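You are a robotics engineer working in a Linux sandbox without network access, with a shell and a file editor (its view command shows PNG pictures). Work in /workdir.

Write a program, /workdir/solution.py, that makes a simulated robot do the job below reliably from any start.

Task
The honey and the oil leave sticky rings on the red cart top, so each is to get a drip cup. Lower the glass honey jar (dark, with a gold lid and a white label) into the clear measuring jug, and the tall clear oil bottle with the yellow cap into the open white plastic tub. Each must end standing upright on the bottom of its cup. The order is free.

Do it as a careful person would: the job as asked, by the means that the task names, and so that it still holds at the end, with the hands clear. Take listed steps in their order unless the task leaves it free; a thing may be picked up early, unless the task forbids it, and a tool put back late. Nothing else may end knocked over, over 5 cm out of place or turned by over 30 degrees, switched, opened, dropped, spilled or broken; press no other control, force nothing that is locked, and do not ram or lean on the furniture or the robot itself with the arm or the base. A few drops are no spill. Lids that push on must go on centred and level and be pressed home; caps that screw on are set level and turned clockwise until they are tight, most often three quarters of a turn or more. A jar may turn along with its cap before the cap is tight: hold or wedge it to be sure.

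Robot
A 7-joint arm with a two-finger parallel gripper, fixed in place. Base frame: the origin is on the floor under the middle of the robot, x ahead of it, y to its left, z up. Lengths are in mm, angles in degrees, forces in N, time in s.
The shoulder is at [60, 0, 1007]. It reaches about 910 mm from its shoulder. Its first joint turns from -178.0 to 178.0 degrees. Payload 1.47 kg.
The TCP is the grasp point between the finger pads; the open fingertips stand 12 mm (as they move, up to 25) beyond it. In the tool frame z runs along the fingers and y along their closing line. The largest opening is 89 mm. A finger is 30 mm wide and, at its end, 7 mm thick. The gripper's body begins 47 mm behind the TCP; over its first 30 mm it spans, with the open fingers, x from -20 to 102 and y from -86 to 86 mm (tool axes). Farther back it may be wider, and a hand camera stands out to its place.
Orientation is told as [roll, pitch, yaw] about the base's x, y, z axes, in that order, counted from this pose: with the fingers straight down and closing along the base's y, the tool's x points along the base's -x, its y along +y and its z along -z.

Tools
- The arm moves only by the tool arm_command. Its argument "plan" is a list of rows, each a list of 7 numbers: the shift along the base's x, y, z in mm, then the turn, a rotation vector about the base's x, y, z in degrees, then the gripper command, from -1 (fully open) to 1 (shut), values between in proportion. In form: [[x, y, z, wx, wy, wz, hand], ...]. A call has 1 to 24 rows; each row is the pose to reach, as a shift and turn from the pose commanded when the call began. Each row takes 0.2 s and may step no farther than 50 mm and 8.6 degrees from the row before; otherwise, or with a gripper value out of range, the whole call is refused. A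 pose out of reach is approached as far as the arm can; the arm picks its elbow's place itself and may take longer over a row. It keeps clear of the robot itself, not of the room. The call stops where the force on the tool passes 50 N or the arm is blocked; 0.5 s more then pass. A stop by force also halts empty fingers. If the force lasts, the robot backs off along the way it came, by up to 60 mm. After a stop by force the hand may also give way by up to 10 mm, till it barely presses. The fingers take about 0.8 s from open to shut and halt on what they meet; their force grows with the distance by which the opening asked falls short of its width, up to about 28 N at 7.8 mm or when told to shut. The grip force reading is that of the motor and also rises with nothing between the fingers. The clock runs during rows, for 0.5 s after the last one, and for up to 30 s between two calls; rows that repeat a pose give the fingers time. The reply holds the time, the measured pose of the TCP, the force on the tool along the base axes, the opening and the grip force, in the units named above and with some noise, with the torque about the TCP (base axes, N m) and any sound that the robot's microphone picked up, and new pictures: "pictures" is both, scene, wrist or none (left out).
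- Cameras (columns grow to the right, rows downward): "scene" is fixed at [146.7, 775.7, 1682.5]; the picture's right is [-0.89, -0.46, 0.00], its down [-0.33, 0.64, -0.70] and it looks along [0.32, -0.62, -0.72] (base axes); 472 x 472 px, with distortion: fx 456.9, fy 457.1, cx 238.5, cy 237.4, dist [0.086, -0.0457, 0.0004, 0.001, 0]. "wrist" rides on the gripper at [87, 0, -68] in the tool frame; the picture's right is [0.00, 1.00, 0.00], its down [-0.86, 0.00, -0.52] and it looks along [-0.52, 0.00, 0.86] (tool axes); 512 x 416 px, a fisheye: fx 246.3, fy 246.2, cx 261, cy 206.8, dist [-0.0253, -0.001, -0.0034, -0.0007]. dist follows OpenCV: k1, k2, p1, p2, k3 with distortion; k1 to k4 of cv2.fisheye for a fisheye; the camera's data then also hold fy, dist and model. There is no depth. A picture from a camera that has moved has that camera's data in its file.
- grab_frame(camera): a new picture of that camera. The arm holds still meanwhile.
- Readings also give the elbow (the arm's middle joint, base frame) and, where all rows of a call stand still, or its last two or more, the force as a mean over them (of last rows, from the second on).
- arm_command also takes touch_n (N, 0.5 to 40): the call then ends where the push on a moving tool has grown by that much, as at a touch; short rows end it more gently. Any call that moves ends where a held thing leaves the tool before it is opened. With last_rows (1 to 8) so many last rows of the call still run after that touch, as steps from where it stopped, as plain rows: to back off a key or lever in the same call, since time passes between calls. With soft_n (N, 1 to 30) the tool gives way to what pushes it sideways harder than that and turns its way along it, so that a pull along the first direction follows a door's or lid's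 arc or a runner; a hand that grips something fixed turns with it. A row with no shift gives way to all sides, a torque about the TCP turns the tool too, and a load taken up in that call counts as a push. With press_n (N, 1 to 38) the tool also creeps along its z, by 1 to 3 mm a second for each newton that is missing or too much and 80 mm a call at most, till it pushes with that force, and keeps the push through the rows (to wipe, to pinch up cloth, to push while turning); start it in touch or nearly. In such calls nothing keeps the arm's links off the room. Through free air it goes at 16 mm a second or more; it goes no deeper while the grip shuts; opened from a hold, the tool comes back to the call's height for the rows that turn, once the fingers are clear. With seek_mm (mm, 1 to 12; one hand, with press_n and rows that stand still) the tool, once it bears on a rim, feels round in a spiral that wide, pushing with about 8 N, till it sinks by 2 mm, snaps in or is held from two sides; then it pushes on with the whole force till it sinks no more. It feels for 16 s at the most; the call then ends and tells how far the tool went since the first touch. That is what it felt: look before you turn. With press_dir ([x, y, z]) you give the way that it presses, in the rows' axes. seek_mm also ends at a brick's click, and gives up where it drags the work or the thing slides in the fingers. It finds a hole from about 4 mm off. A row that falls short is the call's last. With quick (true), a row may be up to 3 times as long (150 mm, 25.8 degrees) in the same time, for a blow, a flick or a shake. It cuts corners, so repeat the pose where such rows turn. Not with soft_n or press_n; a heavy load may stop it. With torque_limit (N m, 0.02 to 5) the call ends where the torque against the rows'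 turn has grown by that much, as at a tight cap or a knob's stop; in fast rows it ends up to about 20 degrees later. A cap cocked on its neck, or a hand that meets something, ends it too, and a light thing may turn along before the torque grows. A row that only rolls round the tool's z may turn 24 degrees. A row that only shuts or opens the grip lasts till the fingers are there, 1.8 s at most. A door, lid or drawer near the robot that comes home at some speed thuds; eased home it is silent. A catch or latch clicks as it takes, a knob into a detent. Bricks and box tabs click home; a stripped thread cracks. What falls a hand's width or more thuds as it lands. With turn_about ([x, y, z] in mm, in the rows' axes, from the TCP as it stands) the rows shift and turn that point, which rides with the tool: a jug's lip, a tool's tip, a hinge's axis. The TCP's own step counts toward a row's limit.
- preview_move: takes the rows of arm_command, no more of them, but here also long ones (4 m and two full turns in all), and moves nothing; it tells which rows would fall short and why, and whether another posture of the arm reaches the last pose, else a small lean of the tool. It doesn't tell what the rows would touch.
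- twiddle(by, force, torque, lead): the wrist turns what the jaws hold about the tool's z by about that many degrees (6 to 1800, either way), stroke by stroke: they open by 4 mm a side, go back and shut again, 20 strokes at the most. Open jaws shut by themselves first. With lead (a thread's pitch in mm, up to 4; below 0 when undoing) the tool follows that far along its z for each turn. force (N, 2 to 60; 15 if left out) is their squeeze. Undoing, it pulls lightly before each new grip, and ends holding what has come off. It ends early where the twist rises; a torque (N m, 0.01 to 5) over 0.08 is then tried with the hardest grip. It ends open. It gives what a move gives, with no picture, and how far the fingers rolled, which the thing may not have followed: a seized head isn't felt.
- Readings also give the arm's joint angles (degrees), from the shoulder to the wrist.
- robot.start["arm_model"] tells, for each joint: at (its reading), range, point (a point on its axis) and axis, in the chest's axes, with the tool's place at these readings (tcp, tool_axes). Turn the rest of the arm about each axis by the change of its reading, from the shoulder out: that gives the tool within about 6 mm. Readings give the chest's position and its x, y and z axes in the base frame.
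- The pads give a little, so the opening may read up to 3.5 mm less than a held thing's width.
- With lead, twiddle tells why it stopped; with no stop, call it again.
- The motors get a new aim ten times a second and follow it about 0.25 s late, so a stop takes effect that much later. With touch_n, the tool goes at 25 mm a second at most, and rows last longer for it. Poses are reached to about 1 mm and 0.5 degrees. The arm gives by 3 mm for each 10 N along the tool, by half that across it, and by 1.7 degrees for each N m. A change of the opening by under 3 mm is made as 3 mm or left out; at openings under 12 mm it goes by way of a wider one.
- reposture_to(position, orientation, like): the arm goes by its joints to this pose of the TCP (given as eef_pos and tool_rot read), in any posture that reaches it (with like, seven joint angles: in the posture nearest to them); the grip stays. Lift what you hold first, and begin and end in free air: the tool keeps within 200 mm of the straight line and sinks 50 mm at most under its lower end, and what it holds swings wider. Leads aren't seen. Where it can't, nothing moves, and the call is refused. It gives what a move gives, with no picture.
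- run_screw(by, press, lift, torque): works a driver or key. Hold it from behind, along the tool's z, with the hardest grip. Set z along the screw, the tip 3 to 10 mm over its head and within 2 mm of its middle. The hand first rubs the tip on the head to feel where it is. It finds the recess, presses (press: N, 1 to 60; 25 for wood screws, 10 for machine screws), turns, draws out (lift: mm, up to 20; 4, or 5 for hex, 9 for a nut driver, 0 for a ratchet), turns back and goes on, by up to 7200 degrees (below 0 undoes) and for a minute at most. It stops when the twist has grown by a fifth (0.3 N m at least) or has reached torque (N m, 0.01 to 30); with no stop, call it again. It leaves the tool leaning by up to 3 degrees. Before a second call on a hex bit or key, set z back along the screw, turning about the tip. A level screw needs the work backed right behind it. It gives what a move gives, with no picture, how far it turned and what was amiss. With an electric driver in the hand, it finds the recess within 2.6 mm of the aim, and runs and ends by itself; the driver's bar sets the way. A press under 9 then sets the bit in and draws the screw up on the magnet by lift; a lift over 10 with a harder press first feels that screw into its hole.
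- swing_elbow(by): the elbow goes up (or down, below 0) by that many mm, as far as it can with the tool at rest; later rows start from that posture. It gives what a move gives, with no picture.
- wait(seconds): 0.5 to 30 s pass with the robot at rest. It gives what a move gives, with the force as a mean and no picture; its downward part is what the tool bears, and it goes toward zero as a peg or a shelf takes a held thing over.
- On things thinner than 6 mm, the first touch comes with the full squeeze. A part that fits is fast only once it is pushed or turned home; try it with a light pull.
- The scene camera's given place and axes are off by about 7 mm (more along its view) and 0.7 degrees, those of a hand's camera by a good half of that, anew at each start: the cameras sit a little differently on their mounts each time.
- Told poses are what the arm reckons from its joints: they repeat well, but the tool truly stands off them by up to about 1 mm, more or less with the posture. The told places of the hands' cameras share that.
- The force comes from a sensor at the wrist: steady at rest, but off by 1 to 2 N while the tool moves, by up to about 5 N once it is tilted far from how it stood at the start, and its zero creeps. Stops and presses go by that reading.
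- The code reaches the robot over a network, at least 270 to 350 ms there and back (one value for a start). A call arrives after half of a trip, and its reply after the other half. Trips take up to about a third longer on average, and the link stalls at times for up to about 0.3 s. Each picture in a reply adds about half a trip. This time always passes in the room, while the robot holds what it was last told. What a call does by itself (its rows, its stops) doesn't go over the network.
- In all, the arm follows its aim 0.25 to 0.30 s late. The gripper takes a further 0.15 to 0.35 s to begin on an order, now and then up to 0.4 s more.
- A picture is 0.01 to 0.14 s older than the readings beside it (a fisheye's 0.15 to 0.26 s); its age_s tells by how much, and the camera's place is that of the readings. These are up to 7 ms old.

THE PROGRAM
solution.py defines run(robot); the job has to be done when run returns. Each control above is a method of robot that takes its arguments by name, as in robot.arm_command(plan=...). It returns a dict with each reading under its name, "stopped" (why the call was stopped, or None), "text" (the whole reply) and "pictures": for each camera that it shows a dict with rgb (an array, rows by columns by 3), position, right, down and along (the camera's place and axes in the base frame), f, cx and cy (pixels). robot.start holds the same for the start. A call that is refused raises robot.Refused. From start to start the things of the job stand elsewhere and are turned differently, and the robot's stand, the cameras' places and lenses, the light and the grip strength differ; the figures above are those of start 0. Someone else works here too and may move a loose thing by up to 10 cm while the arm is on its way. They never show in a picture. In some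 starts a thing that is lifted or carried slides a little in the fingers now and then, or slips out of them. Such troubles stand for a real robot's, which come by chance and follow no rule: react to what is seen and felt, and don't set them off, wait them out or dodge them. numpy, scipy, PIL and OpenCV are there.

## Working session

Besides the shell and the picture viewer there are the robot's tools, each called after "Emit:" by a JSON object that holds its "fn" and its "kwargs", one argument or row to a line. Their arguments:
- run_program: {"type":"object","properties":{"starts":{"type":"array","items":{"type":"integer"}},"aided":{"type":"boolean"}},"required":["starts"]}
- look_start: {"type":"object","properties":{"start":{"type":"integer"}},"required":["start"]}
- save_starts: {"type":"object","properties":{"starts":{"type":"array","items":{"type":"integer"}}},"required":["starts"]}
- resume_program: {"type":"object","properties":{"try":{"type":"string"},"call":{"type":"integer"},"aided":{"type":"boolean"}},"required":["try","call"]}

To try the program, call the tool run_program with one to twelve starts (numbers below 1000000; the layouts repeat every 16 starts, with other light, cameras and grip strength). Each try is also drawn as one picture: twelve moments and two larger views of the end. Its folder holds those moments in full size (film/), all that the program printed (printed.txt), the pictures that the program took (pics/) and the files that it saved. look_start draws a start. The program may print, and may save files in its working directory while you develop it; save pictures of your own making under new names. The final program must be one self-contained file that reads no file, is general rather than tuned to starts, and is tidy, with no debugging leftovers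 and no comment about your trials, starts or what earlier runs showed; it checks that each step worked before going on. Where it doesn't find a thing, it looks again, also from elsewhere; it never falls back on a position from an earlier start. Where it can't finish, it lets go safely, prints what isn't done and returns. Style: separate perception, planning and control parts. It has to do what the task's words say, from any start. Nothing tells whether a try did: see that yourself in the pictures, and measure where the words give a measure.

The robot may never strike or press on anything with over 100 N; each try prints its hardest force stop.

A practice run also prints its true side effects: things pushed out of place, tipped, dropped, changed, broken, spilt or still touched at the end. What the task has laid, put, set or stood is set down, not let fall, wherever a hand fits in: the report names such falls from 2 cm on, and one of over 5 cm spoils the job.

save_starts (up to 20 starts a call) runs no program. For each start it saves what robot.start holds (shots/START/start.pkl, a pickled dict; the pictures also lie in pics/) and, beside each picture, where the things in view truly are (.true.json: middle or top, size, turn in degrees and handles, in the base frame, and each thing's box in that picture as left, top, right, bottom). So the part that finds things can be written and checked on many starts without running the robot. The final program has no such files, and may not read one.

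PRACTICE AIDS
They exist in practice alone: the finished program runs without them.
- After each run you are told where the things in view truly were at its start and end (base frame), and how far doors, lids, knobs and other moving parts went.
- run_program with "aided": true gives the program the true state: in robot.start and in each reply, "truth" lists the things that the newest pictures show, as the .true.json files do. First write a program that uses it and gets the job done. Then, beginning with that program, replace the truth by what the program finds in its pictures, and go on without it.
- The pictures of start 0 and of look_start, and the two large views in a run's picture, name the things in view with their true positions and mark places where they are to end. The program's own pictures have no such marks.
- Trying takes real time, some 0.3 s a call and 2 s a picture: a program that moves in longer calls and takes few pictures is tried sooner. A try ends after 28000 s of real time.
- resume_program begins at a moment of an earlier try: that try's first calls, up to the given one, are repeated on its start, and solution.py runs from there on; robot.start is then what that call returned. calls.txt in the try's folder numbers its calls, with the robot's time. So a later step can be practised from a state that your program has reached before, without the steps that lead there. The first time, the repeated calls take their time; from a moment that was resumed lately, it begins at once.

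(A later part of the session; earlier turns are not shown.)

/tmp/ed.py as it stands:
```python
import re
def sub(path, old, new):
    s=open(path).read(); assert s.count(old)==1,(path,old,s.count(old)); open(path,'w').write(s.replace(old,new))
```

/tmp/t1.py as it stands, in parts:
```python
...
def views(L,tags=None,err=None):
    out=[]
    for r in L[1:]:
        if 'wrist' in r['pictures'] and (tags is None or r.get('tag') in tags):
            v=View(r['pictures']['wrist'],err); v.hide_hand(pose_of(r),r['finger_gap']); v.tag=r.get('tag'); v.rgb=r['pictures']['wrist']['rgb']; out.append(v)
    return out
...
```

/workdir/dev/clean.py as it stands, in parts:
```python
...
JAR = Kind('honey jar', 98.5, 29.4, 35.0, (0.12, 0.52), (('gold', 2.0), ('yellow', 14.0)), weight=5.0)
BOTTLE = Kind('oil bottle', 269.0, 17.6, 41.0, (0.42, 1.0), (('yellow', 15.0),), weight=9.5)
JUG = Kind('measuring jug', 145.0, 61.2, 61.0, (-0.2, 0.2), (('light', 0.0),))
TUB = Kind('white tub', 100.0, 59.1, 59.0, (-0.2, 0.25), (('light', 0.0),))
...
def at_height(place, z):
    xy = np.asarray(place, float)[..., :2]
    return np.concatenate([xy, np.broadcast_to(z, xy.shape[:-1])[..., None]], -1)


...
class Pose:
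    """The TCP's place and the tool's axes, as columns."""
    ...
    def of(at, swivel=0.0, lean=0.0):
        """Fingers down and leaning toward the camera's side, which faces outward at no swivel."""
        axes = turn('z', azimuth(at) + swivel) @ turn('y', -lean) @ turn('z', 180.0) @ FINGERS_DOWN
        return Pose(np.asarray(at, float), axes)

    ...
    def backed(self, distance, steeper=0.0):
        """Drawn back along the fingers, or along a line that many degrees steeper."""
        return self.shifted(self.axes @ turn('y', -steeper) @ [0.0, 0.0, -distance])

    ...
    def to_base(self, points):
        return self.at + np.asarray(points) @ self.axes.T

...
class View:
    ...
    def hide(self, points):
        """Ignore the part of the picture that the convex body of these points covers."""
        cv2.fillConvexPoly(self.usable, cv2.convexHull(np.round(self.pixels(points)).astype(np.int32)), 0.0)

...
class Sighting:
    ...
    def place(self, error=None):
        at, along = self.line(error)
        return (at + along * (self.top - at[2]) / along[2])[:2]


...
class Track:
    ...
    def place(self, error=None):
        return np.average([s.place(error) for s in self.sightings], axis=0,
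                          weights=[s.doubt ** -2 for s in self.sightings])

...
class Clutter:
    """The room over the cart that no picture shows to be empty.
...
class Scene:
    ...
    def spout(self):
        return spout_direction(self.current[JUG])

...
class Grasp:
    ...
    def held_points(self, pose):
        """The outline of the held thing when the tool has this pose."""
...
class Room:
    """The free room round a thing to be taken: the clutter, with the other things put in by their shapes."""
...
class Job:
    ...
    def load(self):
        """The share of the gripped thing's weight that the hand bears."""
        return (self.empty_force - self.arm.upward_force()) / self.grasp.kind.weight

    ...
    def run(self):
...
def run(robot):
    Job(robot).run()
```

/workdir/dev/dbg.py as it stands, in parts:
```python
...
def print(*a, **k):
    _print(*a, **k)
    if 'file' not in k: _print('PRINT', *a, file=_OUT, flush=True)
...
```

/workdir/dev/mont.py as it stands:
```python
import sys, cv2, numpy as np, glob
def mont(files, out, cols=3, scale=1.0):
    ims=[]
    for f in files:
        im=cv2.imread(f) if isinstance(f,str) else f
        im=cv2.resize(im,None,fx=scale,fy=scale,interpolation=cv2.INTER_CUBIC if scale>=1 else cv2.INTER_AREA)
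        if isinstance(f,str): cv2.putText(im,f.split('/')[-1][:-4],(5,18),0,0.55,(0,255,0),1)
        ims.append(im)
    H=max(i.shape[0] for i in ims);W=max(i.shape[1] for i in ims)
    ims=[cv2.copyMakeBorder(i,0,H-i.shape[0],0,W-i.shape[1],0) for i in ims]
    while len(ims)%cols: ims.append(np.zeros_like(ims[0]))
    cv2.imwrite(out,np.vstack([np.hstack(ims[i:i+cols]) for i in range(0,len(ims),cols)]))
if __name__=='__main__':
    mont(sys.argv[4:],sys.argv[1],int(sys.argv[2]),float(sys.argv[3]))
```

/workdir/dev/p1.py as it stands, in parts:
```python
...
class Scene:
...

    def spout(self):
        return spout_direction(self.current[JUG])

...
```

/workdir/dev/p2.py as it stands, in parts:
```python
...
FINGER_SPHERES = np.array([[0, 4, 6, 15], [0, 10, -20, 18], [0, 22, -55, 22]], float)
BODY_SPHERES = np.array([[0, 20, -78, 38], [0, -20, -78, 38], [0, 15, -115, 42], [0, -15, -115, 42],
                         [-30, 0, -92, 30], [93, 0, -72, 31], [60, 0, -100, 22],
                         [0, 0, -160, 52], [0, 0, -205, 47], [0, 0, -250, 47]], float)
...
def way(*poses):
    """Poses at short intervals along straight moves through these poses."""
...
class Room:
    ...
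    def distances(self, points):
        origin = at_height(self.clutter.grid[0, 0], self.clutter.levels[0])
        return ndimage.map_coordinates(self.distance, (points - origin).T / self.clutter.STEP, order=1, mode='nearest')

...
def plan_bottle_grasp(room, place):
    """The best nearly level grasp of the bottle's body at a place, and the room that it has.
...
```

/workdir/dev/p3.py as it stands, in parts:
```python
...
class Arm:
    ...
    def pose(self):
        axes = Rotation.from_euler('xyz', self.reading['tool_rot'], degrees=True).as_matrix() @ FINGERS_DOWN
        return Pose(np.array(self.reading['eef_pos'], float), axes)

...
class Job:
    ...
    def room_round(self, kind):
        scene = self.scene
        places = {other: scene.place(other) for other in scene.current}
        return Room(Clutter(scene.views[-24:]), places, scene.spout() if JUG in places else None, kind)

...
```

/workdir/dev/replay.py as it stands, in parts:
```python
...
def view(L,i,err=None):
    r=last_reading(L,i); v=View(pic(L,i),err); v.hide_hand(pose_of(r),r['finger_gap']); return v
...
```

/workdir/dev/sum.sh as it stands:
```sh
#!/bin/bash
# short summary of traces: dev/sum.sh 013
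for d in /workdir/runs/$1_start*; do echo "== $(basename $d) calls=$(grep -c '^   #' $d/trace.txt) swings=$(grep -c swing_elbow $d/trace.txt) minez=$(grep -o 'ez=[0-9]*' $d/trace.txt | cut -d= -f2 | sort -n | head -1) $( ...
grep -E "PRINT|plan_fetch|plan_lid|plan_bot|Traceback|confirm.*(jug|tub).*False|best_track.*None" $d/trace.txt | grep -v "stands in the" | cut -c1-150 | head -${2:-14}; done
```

```bash
cd /workdir; dev/sum.sh 022 30; grep -n -E "TRUTH jar|>> pick|PRINT|>> recover" runs/022_start122/trace.txt | head -40
```

```text
== 022_start122 calls=347 swings=1 minez=1200  t=584.7
<< plan_lid_grasp  [ 647.  -157.3] [448.7 143.9] 234.0 -> (None -inf) 
<< plan_fetch (Grasp([ 647.  -157.3] sw=0 lean=45) ([ 620. -100.]) 30.0)
<< plan_lid_grasp  [620.5 -99.8] [449.  143.9] 234.0 -> (Grasp([620.5 -99.8] sw=-45 lean=0) 30.0) 
PRINT Starting afresh with the honey jar: the honey jar does not hang freely in the hand.
<< best_track (   ) honey jar 958.5 [ 620.4 -100.4] 170.0 -> None 
<< best_track (   ) honey jar 958.5 [458.3 531.7] 170.0 -> None 
<< best_track (   ) honey jar 958.5 [  60.    0. 1007.] 880.0 -> None 
<< best_track (   ) honey jar 958.5 [  60.    0. 1007.] 880.0 -> None 
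<< best_track (   ) honey jar 958.5 [  60.    0. 1007.] 880.0 -> None 
PRINT Leaving the honey jar: the honey jar was not found.
<< plan_bottle_grasp  [481.5 575.7] -> (Grasp([481.5 575.7] sw=-0 lean=70) -0.5) 
<< plan_bottle_grasp  [348.1 413.2] -> (Grasp([348.1 413.2] sw=46 lean=70) 32.0) 
PRINT Starting afresh with the oil bottle: there is no room to take the oil bottle to the white tub.
<< plan_bottle_grasp  [481.7 575.7] -> (Grasp([481.7 575.7] sw=-0 lean=70) -0.6) 
<< plan_bottle_grasp  [348.1 413.2] -> (Grasp([348.1 413.2] sw=46 lean=70) 32.0) 
PRINT Starting afresh with the oil bottle: there is no room to take the oil bottle to the white tub.
<< plan_bottle_grasp  [481.8 575.8] -> (Grasp([481.8 575.8] sw=0 lean=70) -2.3) 
<< plan_bottle_grasp  [348.2 413.1] -> (Grasp([348.2 413.1] sw=46 lean=70) 32.0) 
PRINT Starting afresh with the oil bottle: there is no room to take the oil bottle to the white tub.
<< plan_bottle_grasp  [481.8 575.9] -> (Grasp([481.8 575.9] sw=0 lean=70) -0.8) 
<< plan_bottle_grasp  [348.3 413.1] -> (Grasp([348.3 413.1] sw=46 lean=70) 32.0) 
PRINT Starting afresh with the oil bottle: there is no room to take the oil bottle to the white tub.
<< plan_bottle_grasp  [481.9 575.8] -> (Grasp([481.9 575.8] sw=-0 lean=70) -0.8) 
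<< plan_bottle_grasp  [348.3 413.1] -> (Grasp([348.3 413.1] sw=46 lean=70) 32.0) 
PRINT Starting afresh with the oil bottle: there is no room to take the oil bottle to the white tub.
<< plan_bottle_grasp  [481.9 575.8] -> (Grasp([481.9 575.8] sw=0 lean=70) -0.8) 
<< plan_bottle_grasp  [348.3 413.1] -> (Grasp([348.3 413.1] sw=46 lean=70) 32.0) 
PRINT Starting afresh with the oil bottle: there is no room to take the oil bottle to the white tub.
<< plan_bottle_grasp  [481.9 575.8] -> (Grasp([481.9 575.8] sw=0 lean=70) -0.8) 
<< plan_bottle_grasp  [348.4 413.2] -> (Grasp([348.4 413.2] sw=15 lean=70) 32.0) 
== 022_start146 calls=137 swings=1 minez=1022  t=277.8
<< plan_lid_grasp  [ 539.5 -128.9] [424.3  88.5] 250.0 -> (Grasp([ 539.5 -128.9] sw=-30 lean=0) 30.0) 
<< plan_bottle_grasp  [410.6 489.9] -> (Grasp([410.6 489.9] sw=-0 lean=70) 20.6) 
<< plan_bottle_grasp  [195.9 262.6] -> (Grasp([195.9 262.6] sw=76 lean=70) 32.0) 
PRINT Starting afresh with the oil bottle: the oil bottle does not hang freely in the hand.
<< plan_bottle_grasp  [423.6 499.1] -> (Grasp([423.6 499.1] sw=-0 lean=70) 0.6) 
<< plan_bottle_grasp  [196.2 262.6] -> (Grasp([196.2 262.6] sw=76 lean=70) 32.0) 
== 022_start27 calls=236 swings=15 minez=1028  t=455.9
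<< plan_lid_grasp  [ 400.2 -653.8] [ 322.3 -203.1] 190.0 -> (None -inf) 
<< plan_fetch (Grasp([ 400.2 -653.8] sw=60 lean=55) ([ 320. -440.]) -23.0)
PRINT Starting afresh with the honey jar: there is no room to take the honey jar.
<< plan_lid_grasp  [ 400.1 -653.7] [ 322.1 -203.1] 190.0 -> (None -inf) 
<< plan_fetch (Grasp([ 400.1 -653.7] sw=45 lean=45) ([ 300. -520.]) 30.0)
PRINT Starting afresh with the honey jar: the honey jar does not hang freely in the hand.
<< plan_lid_grasp  [ 401.3 -655.3] [ 322.6 -203.5] 190.0 -> (None -inf) 
<< plan_fetch (Grasp([ 401.3 -655.3] sw=30 lean=45) ([ 300. -520.]) 30.0)
<< plan_lid_grasp  [ 300.8 -522.4] [ 322.4 -203.5] 190.0 -> (Grasp([ 300.8 -522.4] sw=-30 lean=0) 30.0) 
<< plan_bottle_grasp  [633.5  24.1] -> (Grasp([633.5  24.1] sw=45 lean=70) -14.9) 
<< plan_bottle_grasp  [336.5  -9.9] -> (Grasp([336.5  -9.9] sw=76 lean=70) 23.1) 
PRINT Starting afresh with the oil bottle: there is no room to take the oil bottle to the white tub.
<< plan_bottle_grasp  [633.7  24.1] -> (Grasp([633.7  24.1] sw=45 lean=70) -15.0) 
<< plan_bottle_grasp  [336.5  -9.8] -> (Grasp([336.5  -9.8] sw=76 lean=70) 23.1) 
PRINT Starting afresh with the oil bottle: there is no room to take the oil bottle to the white tub.
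<< plan_bottle_grasp  [633.7  24. ] -> (Grasp([633.7  24. ] sw=45 lean=70) -15.0) 
<< plan_bottle_grasp  [336.5  -9.8] -> (Grasp([336.5  -9.8] sw=76 lean=70) 23.2) 
PRINT Starting afresh with the oil bottle: there is no room to take the oil bottle to the white tub.
<< plan_bottle_grasp  [633.6  24. ] -> (Grasp([633.6  24. ] sw=-0 lean=70) 19.8) 
<< plan_bottle_grasp  [336.5  -9.7] -> (Grasp([336.5  -9.7] sw=61 lean=70) 12.1) 
== 022_start9 calls=103 swings=3 minez=1197  t=210.3
<< plan_lid_grasp  [ 576.8 -148.6] [390.8 134.8] 246.0 -> (Grasp([ 576.8 -148.6] sw=-45 lean=0) 30.0) 
<< plan_bottle_grasp  [355.  398.9] -> (Grasp([355.  398.9] sw=30 lean=70) 31.7) 
<< plan_bottle_grasp  [215.9 248.4] -> (Grasp([215.9 248.4] sw=76 lean=70) 32.0) 
1:      TRUTH jar [648.0, -158.0, 908.0, 149.0] [70.0, 70.0, 96.0]
55:>> pick  Grasp([ 647.  -157.3] sw=0 lean=45)
69:      TRUTH jar [648.0, -158.0, 927.0, 149.0] [70.0, 70.0, 96.0]
74:      TRUTH jar [621.0, -101.0, 927.0, 153.0] [70.0, 70.0, 96.0]
78:      TRUTH jar [622.0, -100.0, 908.0, 153.0] [70.0, 70.0, 96.0]
115:>> pick  Grasp([620.5 -99.8] sw=-45 lean=0)
128:      TRUTH jar [620.0, -102.0, 925.0, 153.0] [70.0, 70.0, 96.0]
131:      TRUTH jar [577.0, -128.0, 915.0, 141.0] [70.0, 70.0, 96.0]
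133:      TRUTH jar [16704.0, -5416.0, -59959.0, 143.0] [70.0, 70.0, 96.0]
135:PRINT Starting afresh with the honey jar: the honey jar does not hang freely in the hand.
136:>> recover 
247:PRINT Leaving the honey jar: the honey jar was not found.
272:PRINT Starting afresh with the oil bottle: there is no room to take the oil bottle to the white tub.
273:>> recover 
300:PRINT Starting afresh with the oil bottle: there is no room to take the oil bottle to the white tub.
301:>> recover 
328:PRINT Starting afresh with the oil bottle: there is no room to take the oil bottle to the white tub.
329:>> recover 
356:PRINT Starting afresh with the oil bottle: there is no room to take the oil bottle to the white tub.
357:>> recover 
384:PRINT Starting afresh with the oil bottle: there is no room to take the oil bottle to the white tub.
385:>> recover 
412:PRINT Starting afresh with the oil bottle: there is no room to take the oil bottle to the white tub.
413:>> recover 
440:PRINT Starting afresh with the oil bottle: there is no room to take the oil bottle to the white tub.
441:>> recover 
468:PRINT Starting afresh with the oil bottle: there is no room to take the oil bottle to the white tub.
469:>> recover 
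496:>> pick  Grasp([482.  575.9] sw=-0 lean=70)
513:PRINT Starting afresh with the oil bottle: the oil bottle does not hang freely in the hand.
514:>> recover 
553:>> pick  Grasp([482.8 578.5] sw=-0 lean=70)
601:PRINT Not done: the honey jar does not stand in the measuring jug.
602:PRINT The oil bottle stands in the white tub.
```

View /workdir/runs/022_start122/film.png

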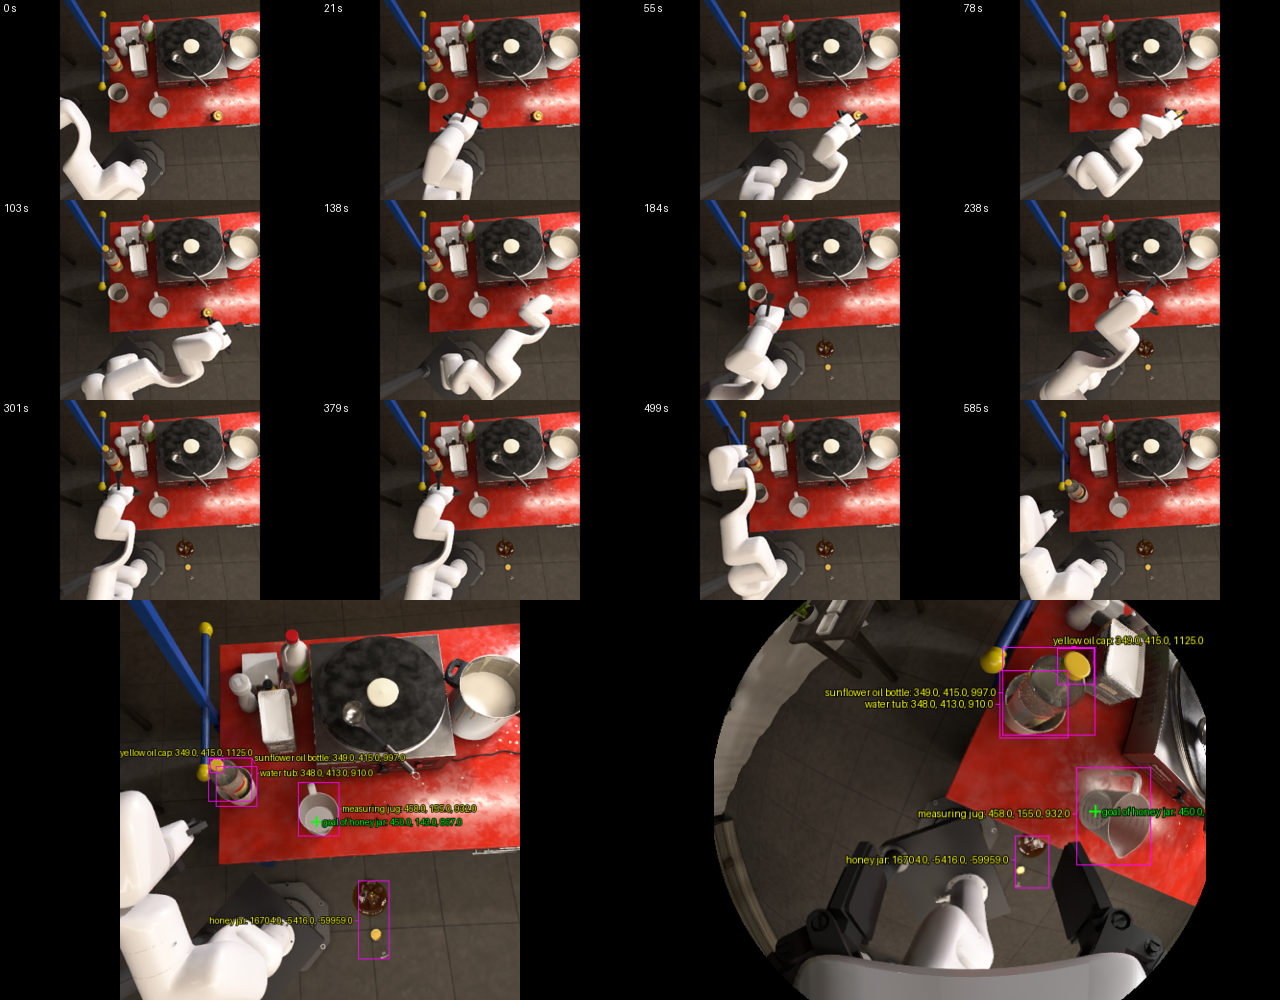

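```bash
cd /workdir; sed -n 113,140p runs/022_start122/trace.txt | cut -c1-230
```

```text
<< locate -> None 
<< plan_lid_grasp  [620.5 -99.8] [449.  143.9] 234.0 -> (Grasp([620.5 -99.8] sw=-45 lean=0) 30.0) 
>> pick  Grasp([620.5 -99.8] sw=-45 lean=0)
   #68 arm_command n=21 t=122.8 p=[621.0, -99.8, 1127.7] F=[0.0, 0.0, -0.2] gap=88.8 q=[-32, 26, 34, 60, -14, 98, 52] ez=1252 
   #69 arm_command n=3 t=124.6 p=[621.0, -99.8, 1127.6] F=[0.1, 0.1, 0.0] gap=75.8 q=[-32, 26, 34, 60, -14, 98, 52] ez=1252 
   #70 grab_frame {'camera': 'wrist'}
<< confirm  honey jar  -> True [ 620.1 -100.7] last [ 620.3 -100.9] q=0.91 d=0.67 n=5
   #71 arm_command n=20 t=130.1 p=[619.8, -100.9, 1032.9] F=[0.1, 0.2, 0.2] gap=75.8 q=[-38, 22, 35, 82, -12, 80, 53] ez=1264 
   #72 grab_frame {'camera': 'wrist'}
<< confirm  honey jar  -> True [ 620.2 -100.6] last [ 620.1 -100.4] q=0.91 d=0.60 n=6
   #73 arm_command n=13 t=134.2 p=[620.5, -100.1, 968.1] F=[0.0, 0.1, 0.3] gap=75.8 q=[-38, 22, 34, 92, -13, 70, 53] ez=1261 
   #74 grab_frame {'camera': 'wrist'}
<< confirm  honey jar  -> True [ 620.3 -100.5] last [ 620.1 -100.2] q=0.97 d=0.59 n=7
   #75 wait n=0 t=136.1 p=[620.5, -100.1, 968.3] F=[0.1, 0.2, 0.2] gap=75.8 q=[-38, 22, 34, 92, -13, 70, 53] ez=1261 
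   #76 arm_command n=3 t=138.2 p=[620.8, -99.9, 968.6] F=[0.3, 0.1, 0.2] gap=58.5 q=[-38, 22, 34, 91, -13, 70, 53] ez=1261 
      TRUTH jar [620.0, -102.0, 925.0, 153.0] [70.0, 70.0, 96.0]
   #77 arm_command n=6 t=140.3 p=[619.8, -100.3, 986.3] F=[0.0, -0.1, -5.0] gap=58.5 q=[-38, 22, 34, 90, -13, 72, 53] ez=1264 
   #78 wait n=0 t=141.6 p=[619.8, -100.4, 986.2] F=[0.1, 0.1, -5.0] gap=58.5 q=[-38, 22, 34, 90, -13, 72, 53] ez=1264 
      TRUTH jar [577.0, -128.0, 915.0, 141.0] [70.0, 70.0, 96.0]
   #79 arm_command n=24 t=145.6 p=[620.1, -100.6, 1055.4] F=[0.3, -0.1, 0.1] gap=58.8 q=[-38, 22, 36, 79, -13, 83, 53] ez=1264 stopped in row 16: the force on the tool changed by as much as was ask
      TRUTH jar [16704.0, -5416.0, -59959.0, 143.0] [70.0, 70.0, 96.0]
   #80 wait n=0 t=147.0 p=[619.9, -100.3, 1054.1] F=[-0.2, 0.1, -0.1] gap=0.0 q=[-38, 22, 36, 79, -13, 83, 53] ez=1264 
PRINT Starting afresh with the honey jar: the honey jar does not hang freely in the hand.
>> recover 
   #81 wait n=0 t=149.4 p=[619.9, -100.3, 1054.1] F=[-0.2, 0.1, -0.1] gap=0.0 q=[-38, 22, 36, 79, -13, 83, 53] ez=1264 
   #82 wait n=0 t=150.8 p=[619.9, -100.3, 1054.1] F=[-0.1, 0.2, 0.0] gap=0.0 q=[-38, 22, 36, 79, -13, 83, 53] ez=1264 
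>> let_go 
   #83 arm_command n=3 t=153.5 p=[619.9, -100.3, 1054.1] F=[-0.1, 0.1, -0.1] gap=64.4 q=[-38, 22, 36, 79, -13, 83, 53] ez=1264 
```

```bash
cd /workdir
cat dev/replay.py; cat dev/x_slip2.py; grep -n "plan_bottle_grasp" -B1 runs/022_start27/trace.txt | head -5 | cut -c1-200; ls dev
```

```text
import pickle,sys,numpy as np,cv2
sys.path.insert(0,'/workdir/dev')
from clean import *
import clean
from mont import mont
def load(d): return pickle.load(open(f'/workdir/runs/{d}/calls.pkl','rb'))
def pose_of(r): return Pose(np.array(r['eef_pos'],float),Rotation.from_euler('xyz',r['tool_rot'],degrees=True).as_matrix()@FINGERS_DOWN)
def last_reading(L,i):
    while 'eef_pos' not in L[i][2]: i-=1
    return L[i][2]
def pic(L,i): return L[i][2]['pictures']['wrist']
def bgr(L,i): return np.ascontiguousarray(np.asarray(pic(L,i)['rgb'])[...,::-1].astype(np.uint8))
def view(L,i,err=None):
    r=last_reading(L,i); v=View(pic(L,i),err); v.hide_hand(pose_of(r),r['finger_gap']); return v
def truth(L,i,name):
    while True:
        for t in L[i][2].get('truth',[]) or []:
            if t['name']==name: return np.array(t['centre'],float),t['yaw']
        i-=1

def run(robot):
    arm=Arm(robot); T={}
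    def note(r):
        for t in r.get('truth',[]) or []:
            if t['name']=='sunflower oil bottle': T['b']=np.array(t['centre'],float)
        return T.get('b')
    arm.unfold()
    for az in (55.,0.):
        arm.move(Pose.of(polar(az,340.,1280.),0.,46.),curved=True)
        r=robot.grab_frame(camera='wrist'); T.pop('b',None)
        if note(r) is not None: break
    out=[]
    for k in range(22):
        b=T['b']
        if abs(b[2]-993)>3: out.append('TIPPED'); break
        pose=Pose.of(at_height(b,1030.),0.,70.).backed(7.)
        out_dir=unit(azimuth(b)); entry=pose.shifted(-60*out_dir+60*UP)
        def slide(): return (arm.pose.at[2]-pose.at[2])-(note(arm.reading)[2]-993)
        try:
            if k==0: arm.move(entry.raised_to(1250.)); arm.move(entry)
            arm.move(pose,80.); arm.set_fingers(0.)
            arm.move_toward(pose.shifted(18*UP),20.); ev=[]
            for _ in range(4):
                f=arm.upward_force()
                if f>-5: break
                if not arm.feel(pose.shifted(160*UP),5.7): break
                ev.append(f"z{arm.pose.at[2]-pose.at[2]:.0f}:s{slide():.0f}:gf{arm.reading['grasp_force']:.0f}"); arm.rest(1.)
            f=arm.upward_force(); s=slide()
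            if f>-5: ev.append(f'DOWN z{arm.pose.at[2]-pose.at[2]:.0f} gap{arm.gap:.0f} F{f:.0f} {np.round(note(arm.reading)-b).astype(int)}')
            else:
                if s>3: ev.append(f'held s{s:.0f} gap{arm.gap:.0f}')
                arm.move_toward(pose.shifted((s+8)*UP),100.); arm.feel(pose.shifted(-4*UP),5.,2.)
            if ev and (f>-5 or s>9): out.append(' '.join(ev))
            arm.set_fingers(89.)
            if f>-5: arm.rest(1.); arm.move_toward(arm.pose.backed(50.))
            note(arm.reading)
        except Trouble as e:
            out.append(f'k{k} trouble {e}'); break
    print(k,'; '.join(out)); arm.move_toward(arm.pose.backed(70.)); arm.move_toward(arm.pose.raised_to(1250.))
    arm.move_toward(Pose.of(polar(azimuth(b)+25,300,1400),0.,80.)); robot.grab_frame(camera='wrist')
292-<< locate -> None 
293:<< plan_bottle_grasp  [633.5  24.1] -> (Grasp([633.5  24.1] sw=45 lean=70) -14.9) 
294:<< plan_bottle_grasp  [336.5  -9.9] -> (Grasp([336.5  -9.9] sw=76 lean=70) 23.1) 
--
320-<< locate -> None 
base.py
build.sh
cam.py
clean.py
data.py
dbg.py
e1.py
e2.py
e3.py
e4.py
e5.py
hang.py
last_good.py
lay.py
mont.py
moved.py
p0.py
p1.py
p1b.py
p2.py
p3.py
replay.py
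sum.sh
t10.py
t11.py
v4
x_body.py
x_probe.py
x_slip.py
x_slip2.py
```

```bash
cd /workdir; ls runs/022_start27 | head; cp dev/clean.py dev/clean022.py; cat > dev/rooms.py <<'E'
# replay a run with the code that made it, and pickle what room_round saw:  python dev/rooms.py clean022 022_start27 ...
import sys,pickle,importlib,numpy as np
sys.path.insert(0,'/workdir/dev')
C=importlib.import_module(sys.argv[1])
class Fake:
    class Refused(Exception): pass
    def __init__(s,L): s.L=L; s.i=0; s.start=L[0][2]
    def __getattr__(s,name):
        def call(**kw):
            s.i+=1
            if s.L[s.i][0]!=name: s.i-=1; raise Fake.Refused(name)
            return s.L[s.i][2]
        return call
for d in sys.argv[2:]:
    L=pickle.load(open(f'/workdir/runs/{d}/calls.pkl','rb')); f=Fake(L); out=[]
    class J(C.Job):
        def look(s):
            v=super().look(); v.index=f.i; v.held=s.grasp.held_points(s.arm.pose) if s.gripping else None; return v
        def room_round(s,kind):
            sc=s.scene
            out.append(dict(kind=kind.name,call=f.i,views=[(v.index,v.held) for v in sc.views],err=sc.mount_error.copy(),places={k.name:sc.place(k) for k in sc.current},spout=sc.spout() if C.JUG in sc.current else None))
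            return super().room_round(kind)
    C.print=lambda *a,**k:None
    try: J(f).run()
    except IndexError: print('ran out')
    pickle.dump(out,open(f'/workdir/runs/{d}/rooms.pkl','wb')); print(d,[(o['kind'][:3],o['call']) for o in out])
E
cat >> dev/replay.py <<'E'
KINDS={k.name:k for k in (JAR,BOTTLE,JUG,TUB)}
def rooms(d): return pickle.load(open(f'/workdir/runs/{d}/rooms.pkl','rb'))
def views_of(L,o,last=24):
    vs=[]
    for i,held in o['views'][-last:]:
        v=view(L,i,o['err'])
        if held is not None: v.hide(held)
        vs.append(v)
    return vs
def room_of(L,o,last=24):
    return Room(Clutter(views_of(L,o,last)),{KINDS[k]:p for k,p in o['places'].items()},o['spout'],KINDS[o['kind']])
def height_map(room,centre,half=330,scale=10):
    c=room.clutter; solid=room.distance<0
    h=np.where(solid.any(-1),c.levels[solid.shape[-1]-1-solid[...,::-1].argmax(-1)],860)
    img=cv2.applyColorMap(np.clip((h-860)/280*255,0,255).astype(np.uint8),cv2.COLORMAP_JET); img[(h==860)&c.bare]=(255,255,255); img[(h==860)&~c.bare]=(90,90,90)
    i,j=((np.array(centre[:2])-c.grid[0,0])/10).round().astype(int); n=half//10
    img=np.pad(img,((n,n),(n,n),(0,0)))[i:i+2*n+1,j:j+2*n+1][::-1,::-1]
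    return cv2.resize(img,None,fx=scale,fy=scale,interpolation=cv2.INTER_NEAREST)
E
time python dev/rooms.py clean022 022_start27 022_start122 022_start146 022_start9
```

```text
calls.pkl
calls.txt
film
film.png
pics
printed.txt
solution.py
trace.txt
022_start27 [('hon', 40), ('hon', 58), ('hon', 93), ('hon', 129), ('oil', 169), ('oil', 182), ('oil', 195), ('oil', 208)]
022_start122 [('hon', 31), ('hon', 67), ('oil', 182), ('oil', 195), ('oil', 208), ('oil', 221), ('oil', 234), ('oil', 247), ('oil', 260), ('oil', 273), ('oil', 286), ('oil', 320)]
022_start146 [('hon', 34), ('oil', 74), ('oil', 108)]
022_start9 [('hon', 32), ('oil', 72)]
real	1m20.611s
user	1m16.657s
sys	0m1.931s
```

```bash
cd /workdir; cat > dev/t20.py <<'E'
from replay import *
ims=[]
for d,k in (('022_start27',4),('022_start122',2),('022_start146',1),('022_start146',2),('022_start9',1),('022_start27',7)):
    L=load(d); o=rooms(d)[k]; r=room_of(L,o); p=o['places']['oil bottle']
    g,free=plan_bottle_grasp(r,p)
    pose0=Pose.of(at_height(p,1030.),0.,70.).backed(7.); g0=replace(g,pose=pose0)
    poses=way(g0.above_entry,g0.entry,g0.pose,g0.lifted)
    f=FINGER_SPHERES+[0,89/2,0,0]; S=np.concatenate([f,f*[1,-1,1,1],BODY_SPHERES])
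    D=np.array([r.distances(q.to_base(S[:,:3]))-S[:,3] for q in poses]); a,b=np.unravel_index(D.argmin(),D.shape)
    w=poses[a].to_base(S[b,:3]); print(d,k,round(free,1),'worst',S[b],np.round(w),round(D.min(),1),'bottle',np.round(p))
    im=height_map(r,p,250,8)
    def px(x): return (int(204-(x[1]-p[1])*.8),int(204-(x[0]-p[0])*.8))
    cv2.circle(im,px(p),33,(0,0,0),1); cv2.circle(im,px(w),int(S[b,3]*.8),(255,0,255),2); ims.append(im)
cv2.imwrite('/workdir/w/t20.png',np.vstack([np.hstack(ims[:3]),np.hstack(ims[3:])]))
E
cd dev; python t20.py
```

```text
022_start27 4 -14.9 worst [  0. -20. -78.  38.] [ 553.   41. 1059.] -30.4 bottle [634.  24.]
022_start122 2 -0.5 worst [  0.   54.5 -20.   18. ] [ 511.  523. 1079.] -0.5 bottle [482. 576.]
022_start146 1 20.6 worst [ 0.  48.5  6.  15. ] [ 450.  461. 1070.] 20.6 bottle [411. 490.]
022_start146 2 0.6 worst [  0.   66.5 -55.   22. ] [ 437.  405. 1069.] 0.6 bottle [424. 499.]
022_start9 1 29.5 worst [  0.  -48.5   6.   15. ] [ 315.  427. 1030.] 49.0 bottle [355. 399.]
022_start27 7 19.8 worst [  0.   66.5 -55.   22. ] [ 578.  -45. 1071.] 19.8 bottle [634.  24.]
```

View /workdir/w/t20.png

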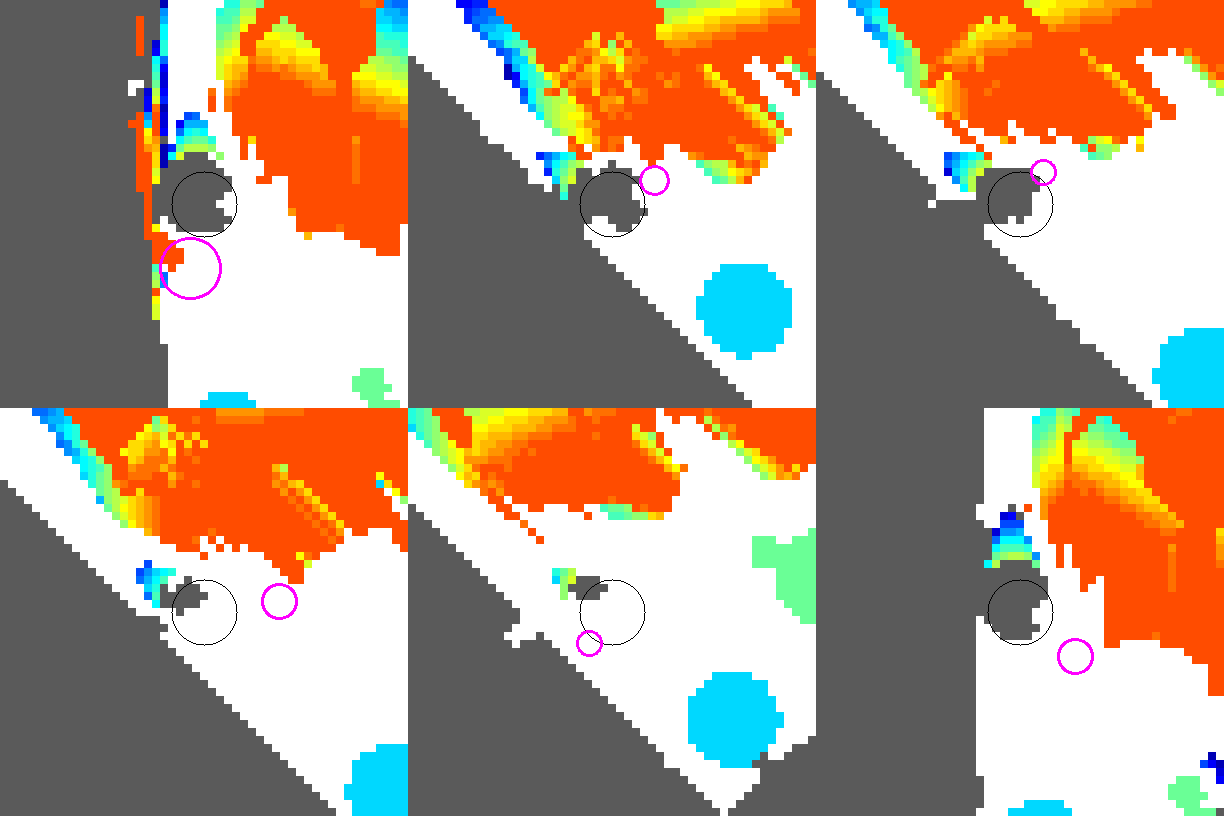

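```bash
cd /workdir; cat > dev/t21.py <<'E'
from replay import *
ims=[]
for d,k in (('022_start27',0),('022_start27',1),('022_start27',4)):
    L=load(d); o=rooms(d)[k]; r=room_of(L,o); p=o['places']['honey jar'] if k<4 else None
    im=height_map(r,(450,-330),560,4); ims.append(im); print(len(o['views']))
cv2.imwrite('/workdir/w/t20.png',np.hstack(ims))
E
cd dev; python t21.py
```

```text
14
20
55
```

View /workdir/w/t20.png

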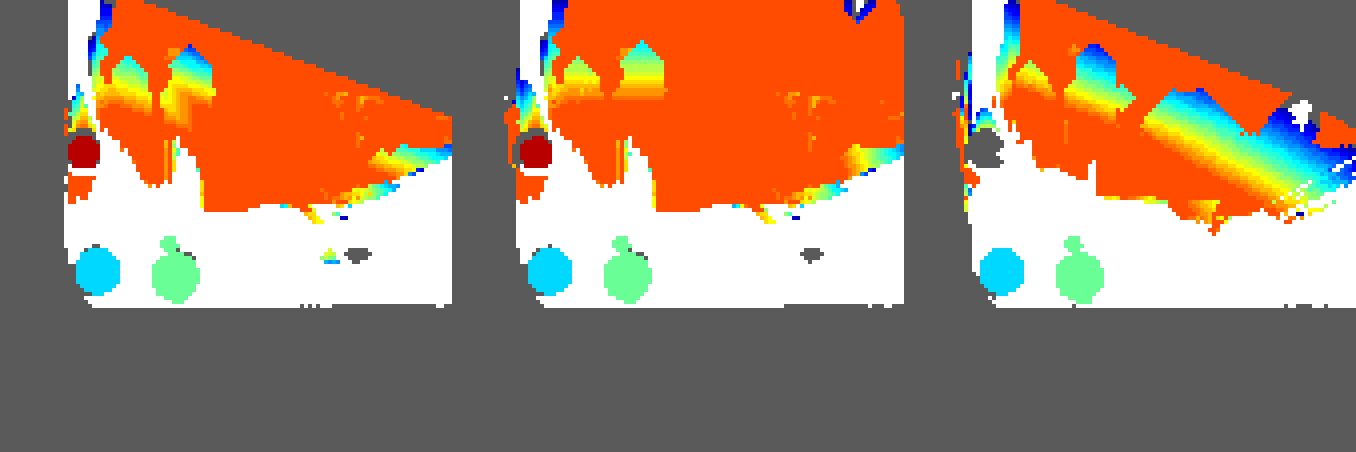

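```bash
cd /workdir; python - <<'E'
import sys; sys.path.insert(0,'/tmp')
from ed import sub
sub('dev/p1.py', """    def spout(self):
""", """    def clutter(self):
        \"\"\"The clutter by the latest high views; from lower down, steel walls mirror the red top.\"\"\"
        return Clutter([view for view in self.views if view.told_at[2] > 1230.0][-24:])

    def spout(self):
""")
sub('dev/p3.py', "Room(Clutter(scene.views[-24:]), places", "Room(scene.clutter(), places")
E
dev/build.sh; cat > dev/t22.py <<'E'
from replay import *
ims=[]
for d,k in (('022_start27',4),('022_start122',2),('022_start146',1),('022_start146',2),('022_start9',1),('022_start27',7)):
    L=load(d); o=rooms(d)[k]; p=o['places']['oil bottle']
    vs=[v for v in views_of(L,o,99) if v.told_at[2]>1230][-24:]
    r=Room(Clutter(vs),{KINDS[k]:p for k,p in o['places'].items()},o['spout'],BOTTLE)
    g,free=plan_bottle_grasp(r,p); g2,f2=plan_bottle_grasp(r,o['places']['white tub'])
    print(d,k,len(vs),round(free,1),round(g.pose.swivel),round(f2,1),round(g2.pose.swivel),np.round([v.told_at[2] for v in views_of(L,o,12)]))
    im=height_map(r,p,500,4); ims.append(im)
cv2.imwrite('/workdir/w/t20.png',np.vstack([np.hstack(ims[:3]),np.hstack(ims[3:])]))
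E
cd dev; python t22.py
```

```text
1215 ../solution.py
022_start27 4 24 -14.9 45 23.1 76 [1100. 1035. 1195. 1286. 1298. 1286. 1353. 1353. 1353. 1283. 1287. 1283.]
022_start122 2 24 -0.5 0 32.0 46 [1380. 1388. 1381. 1388. 1381. 1389. 1353. 1353. 1353. 1304. 1304. 1304.]
022_start146 1 24 20.6 0 32.0 76 [1099. 1035. 1195. 1294. 1304. 1294. 1353. 1353. 1353. 1283. 1292. 1283.]
022_start146 2 24 0.6 0 32.0 76 [1292. 1283. 1296. 1199. 1353. 1353. 1352. 1353. 1353. 1284. 1291. 1283.]
022_start9 1 23 32.0 15 32.0 76 [1099. 1034. 1194. 1291. 1301. 1289. 1351. 1353. 1352. 1282. 1290. 1282.]
022_start27 7 24 19.8 0 12.1 61 [1353. 1354. 1354. 1284. 1287. 1283. 1353. 1353. 1354. 1282. 1287. 1284.]
```

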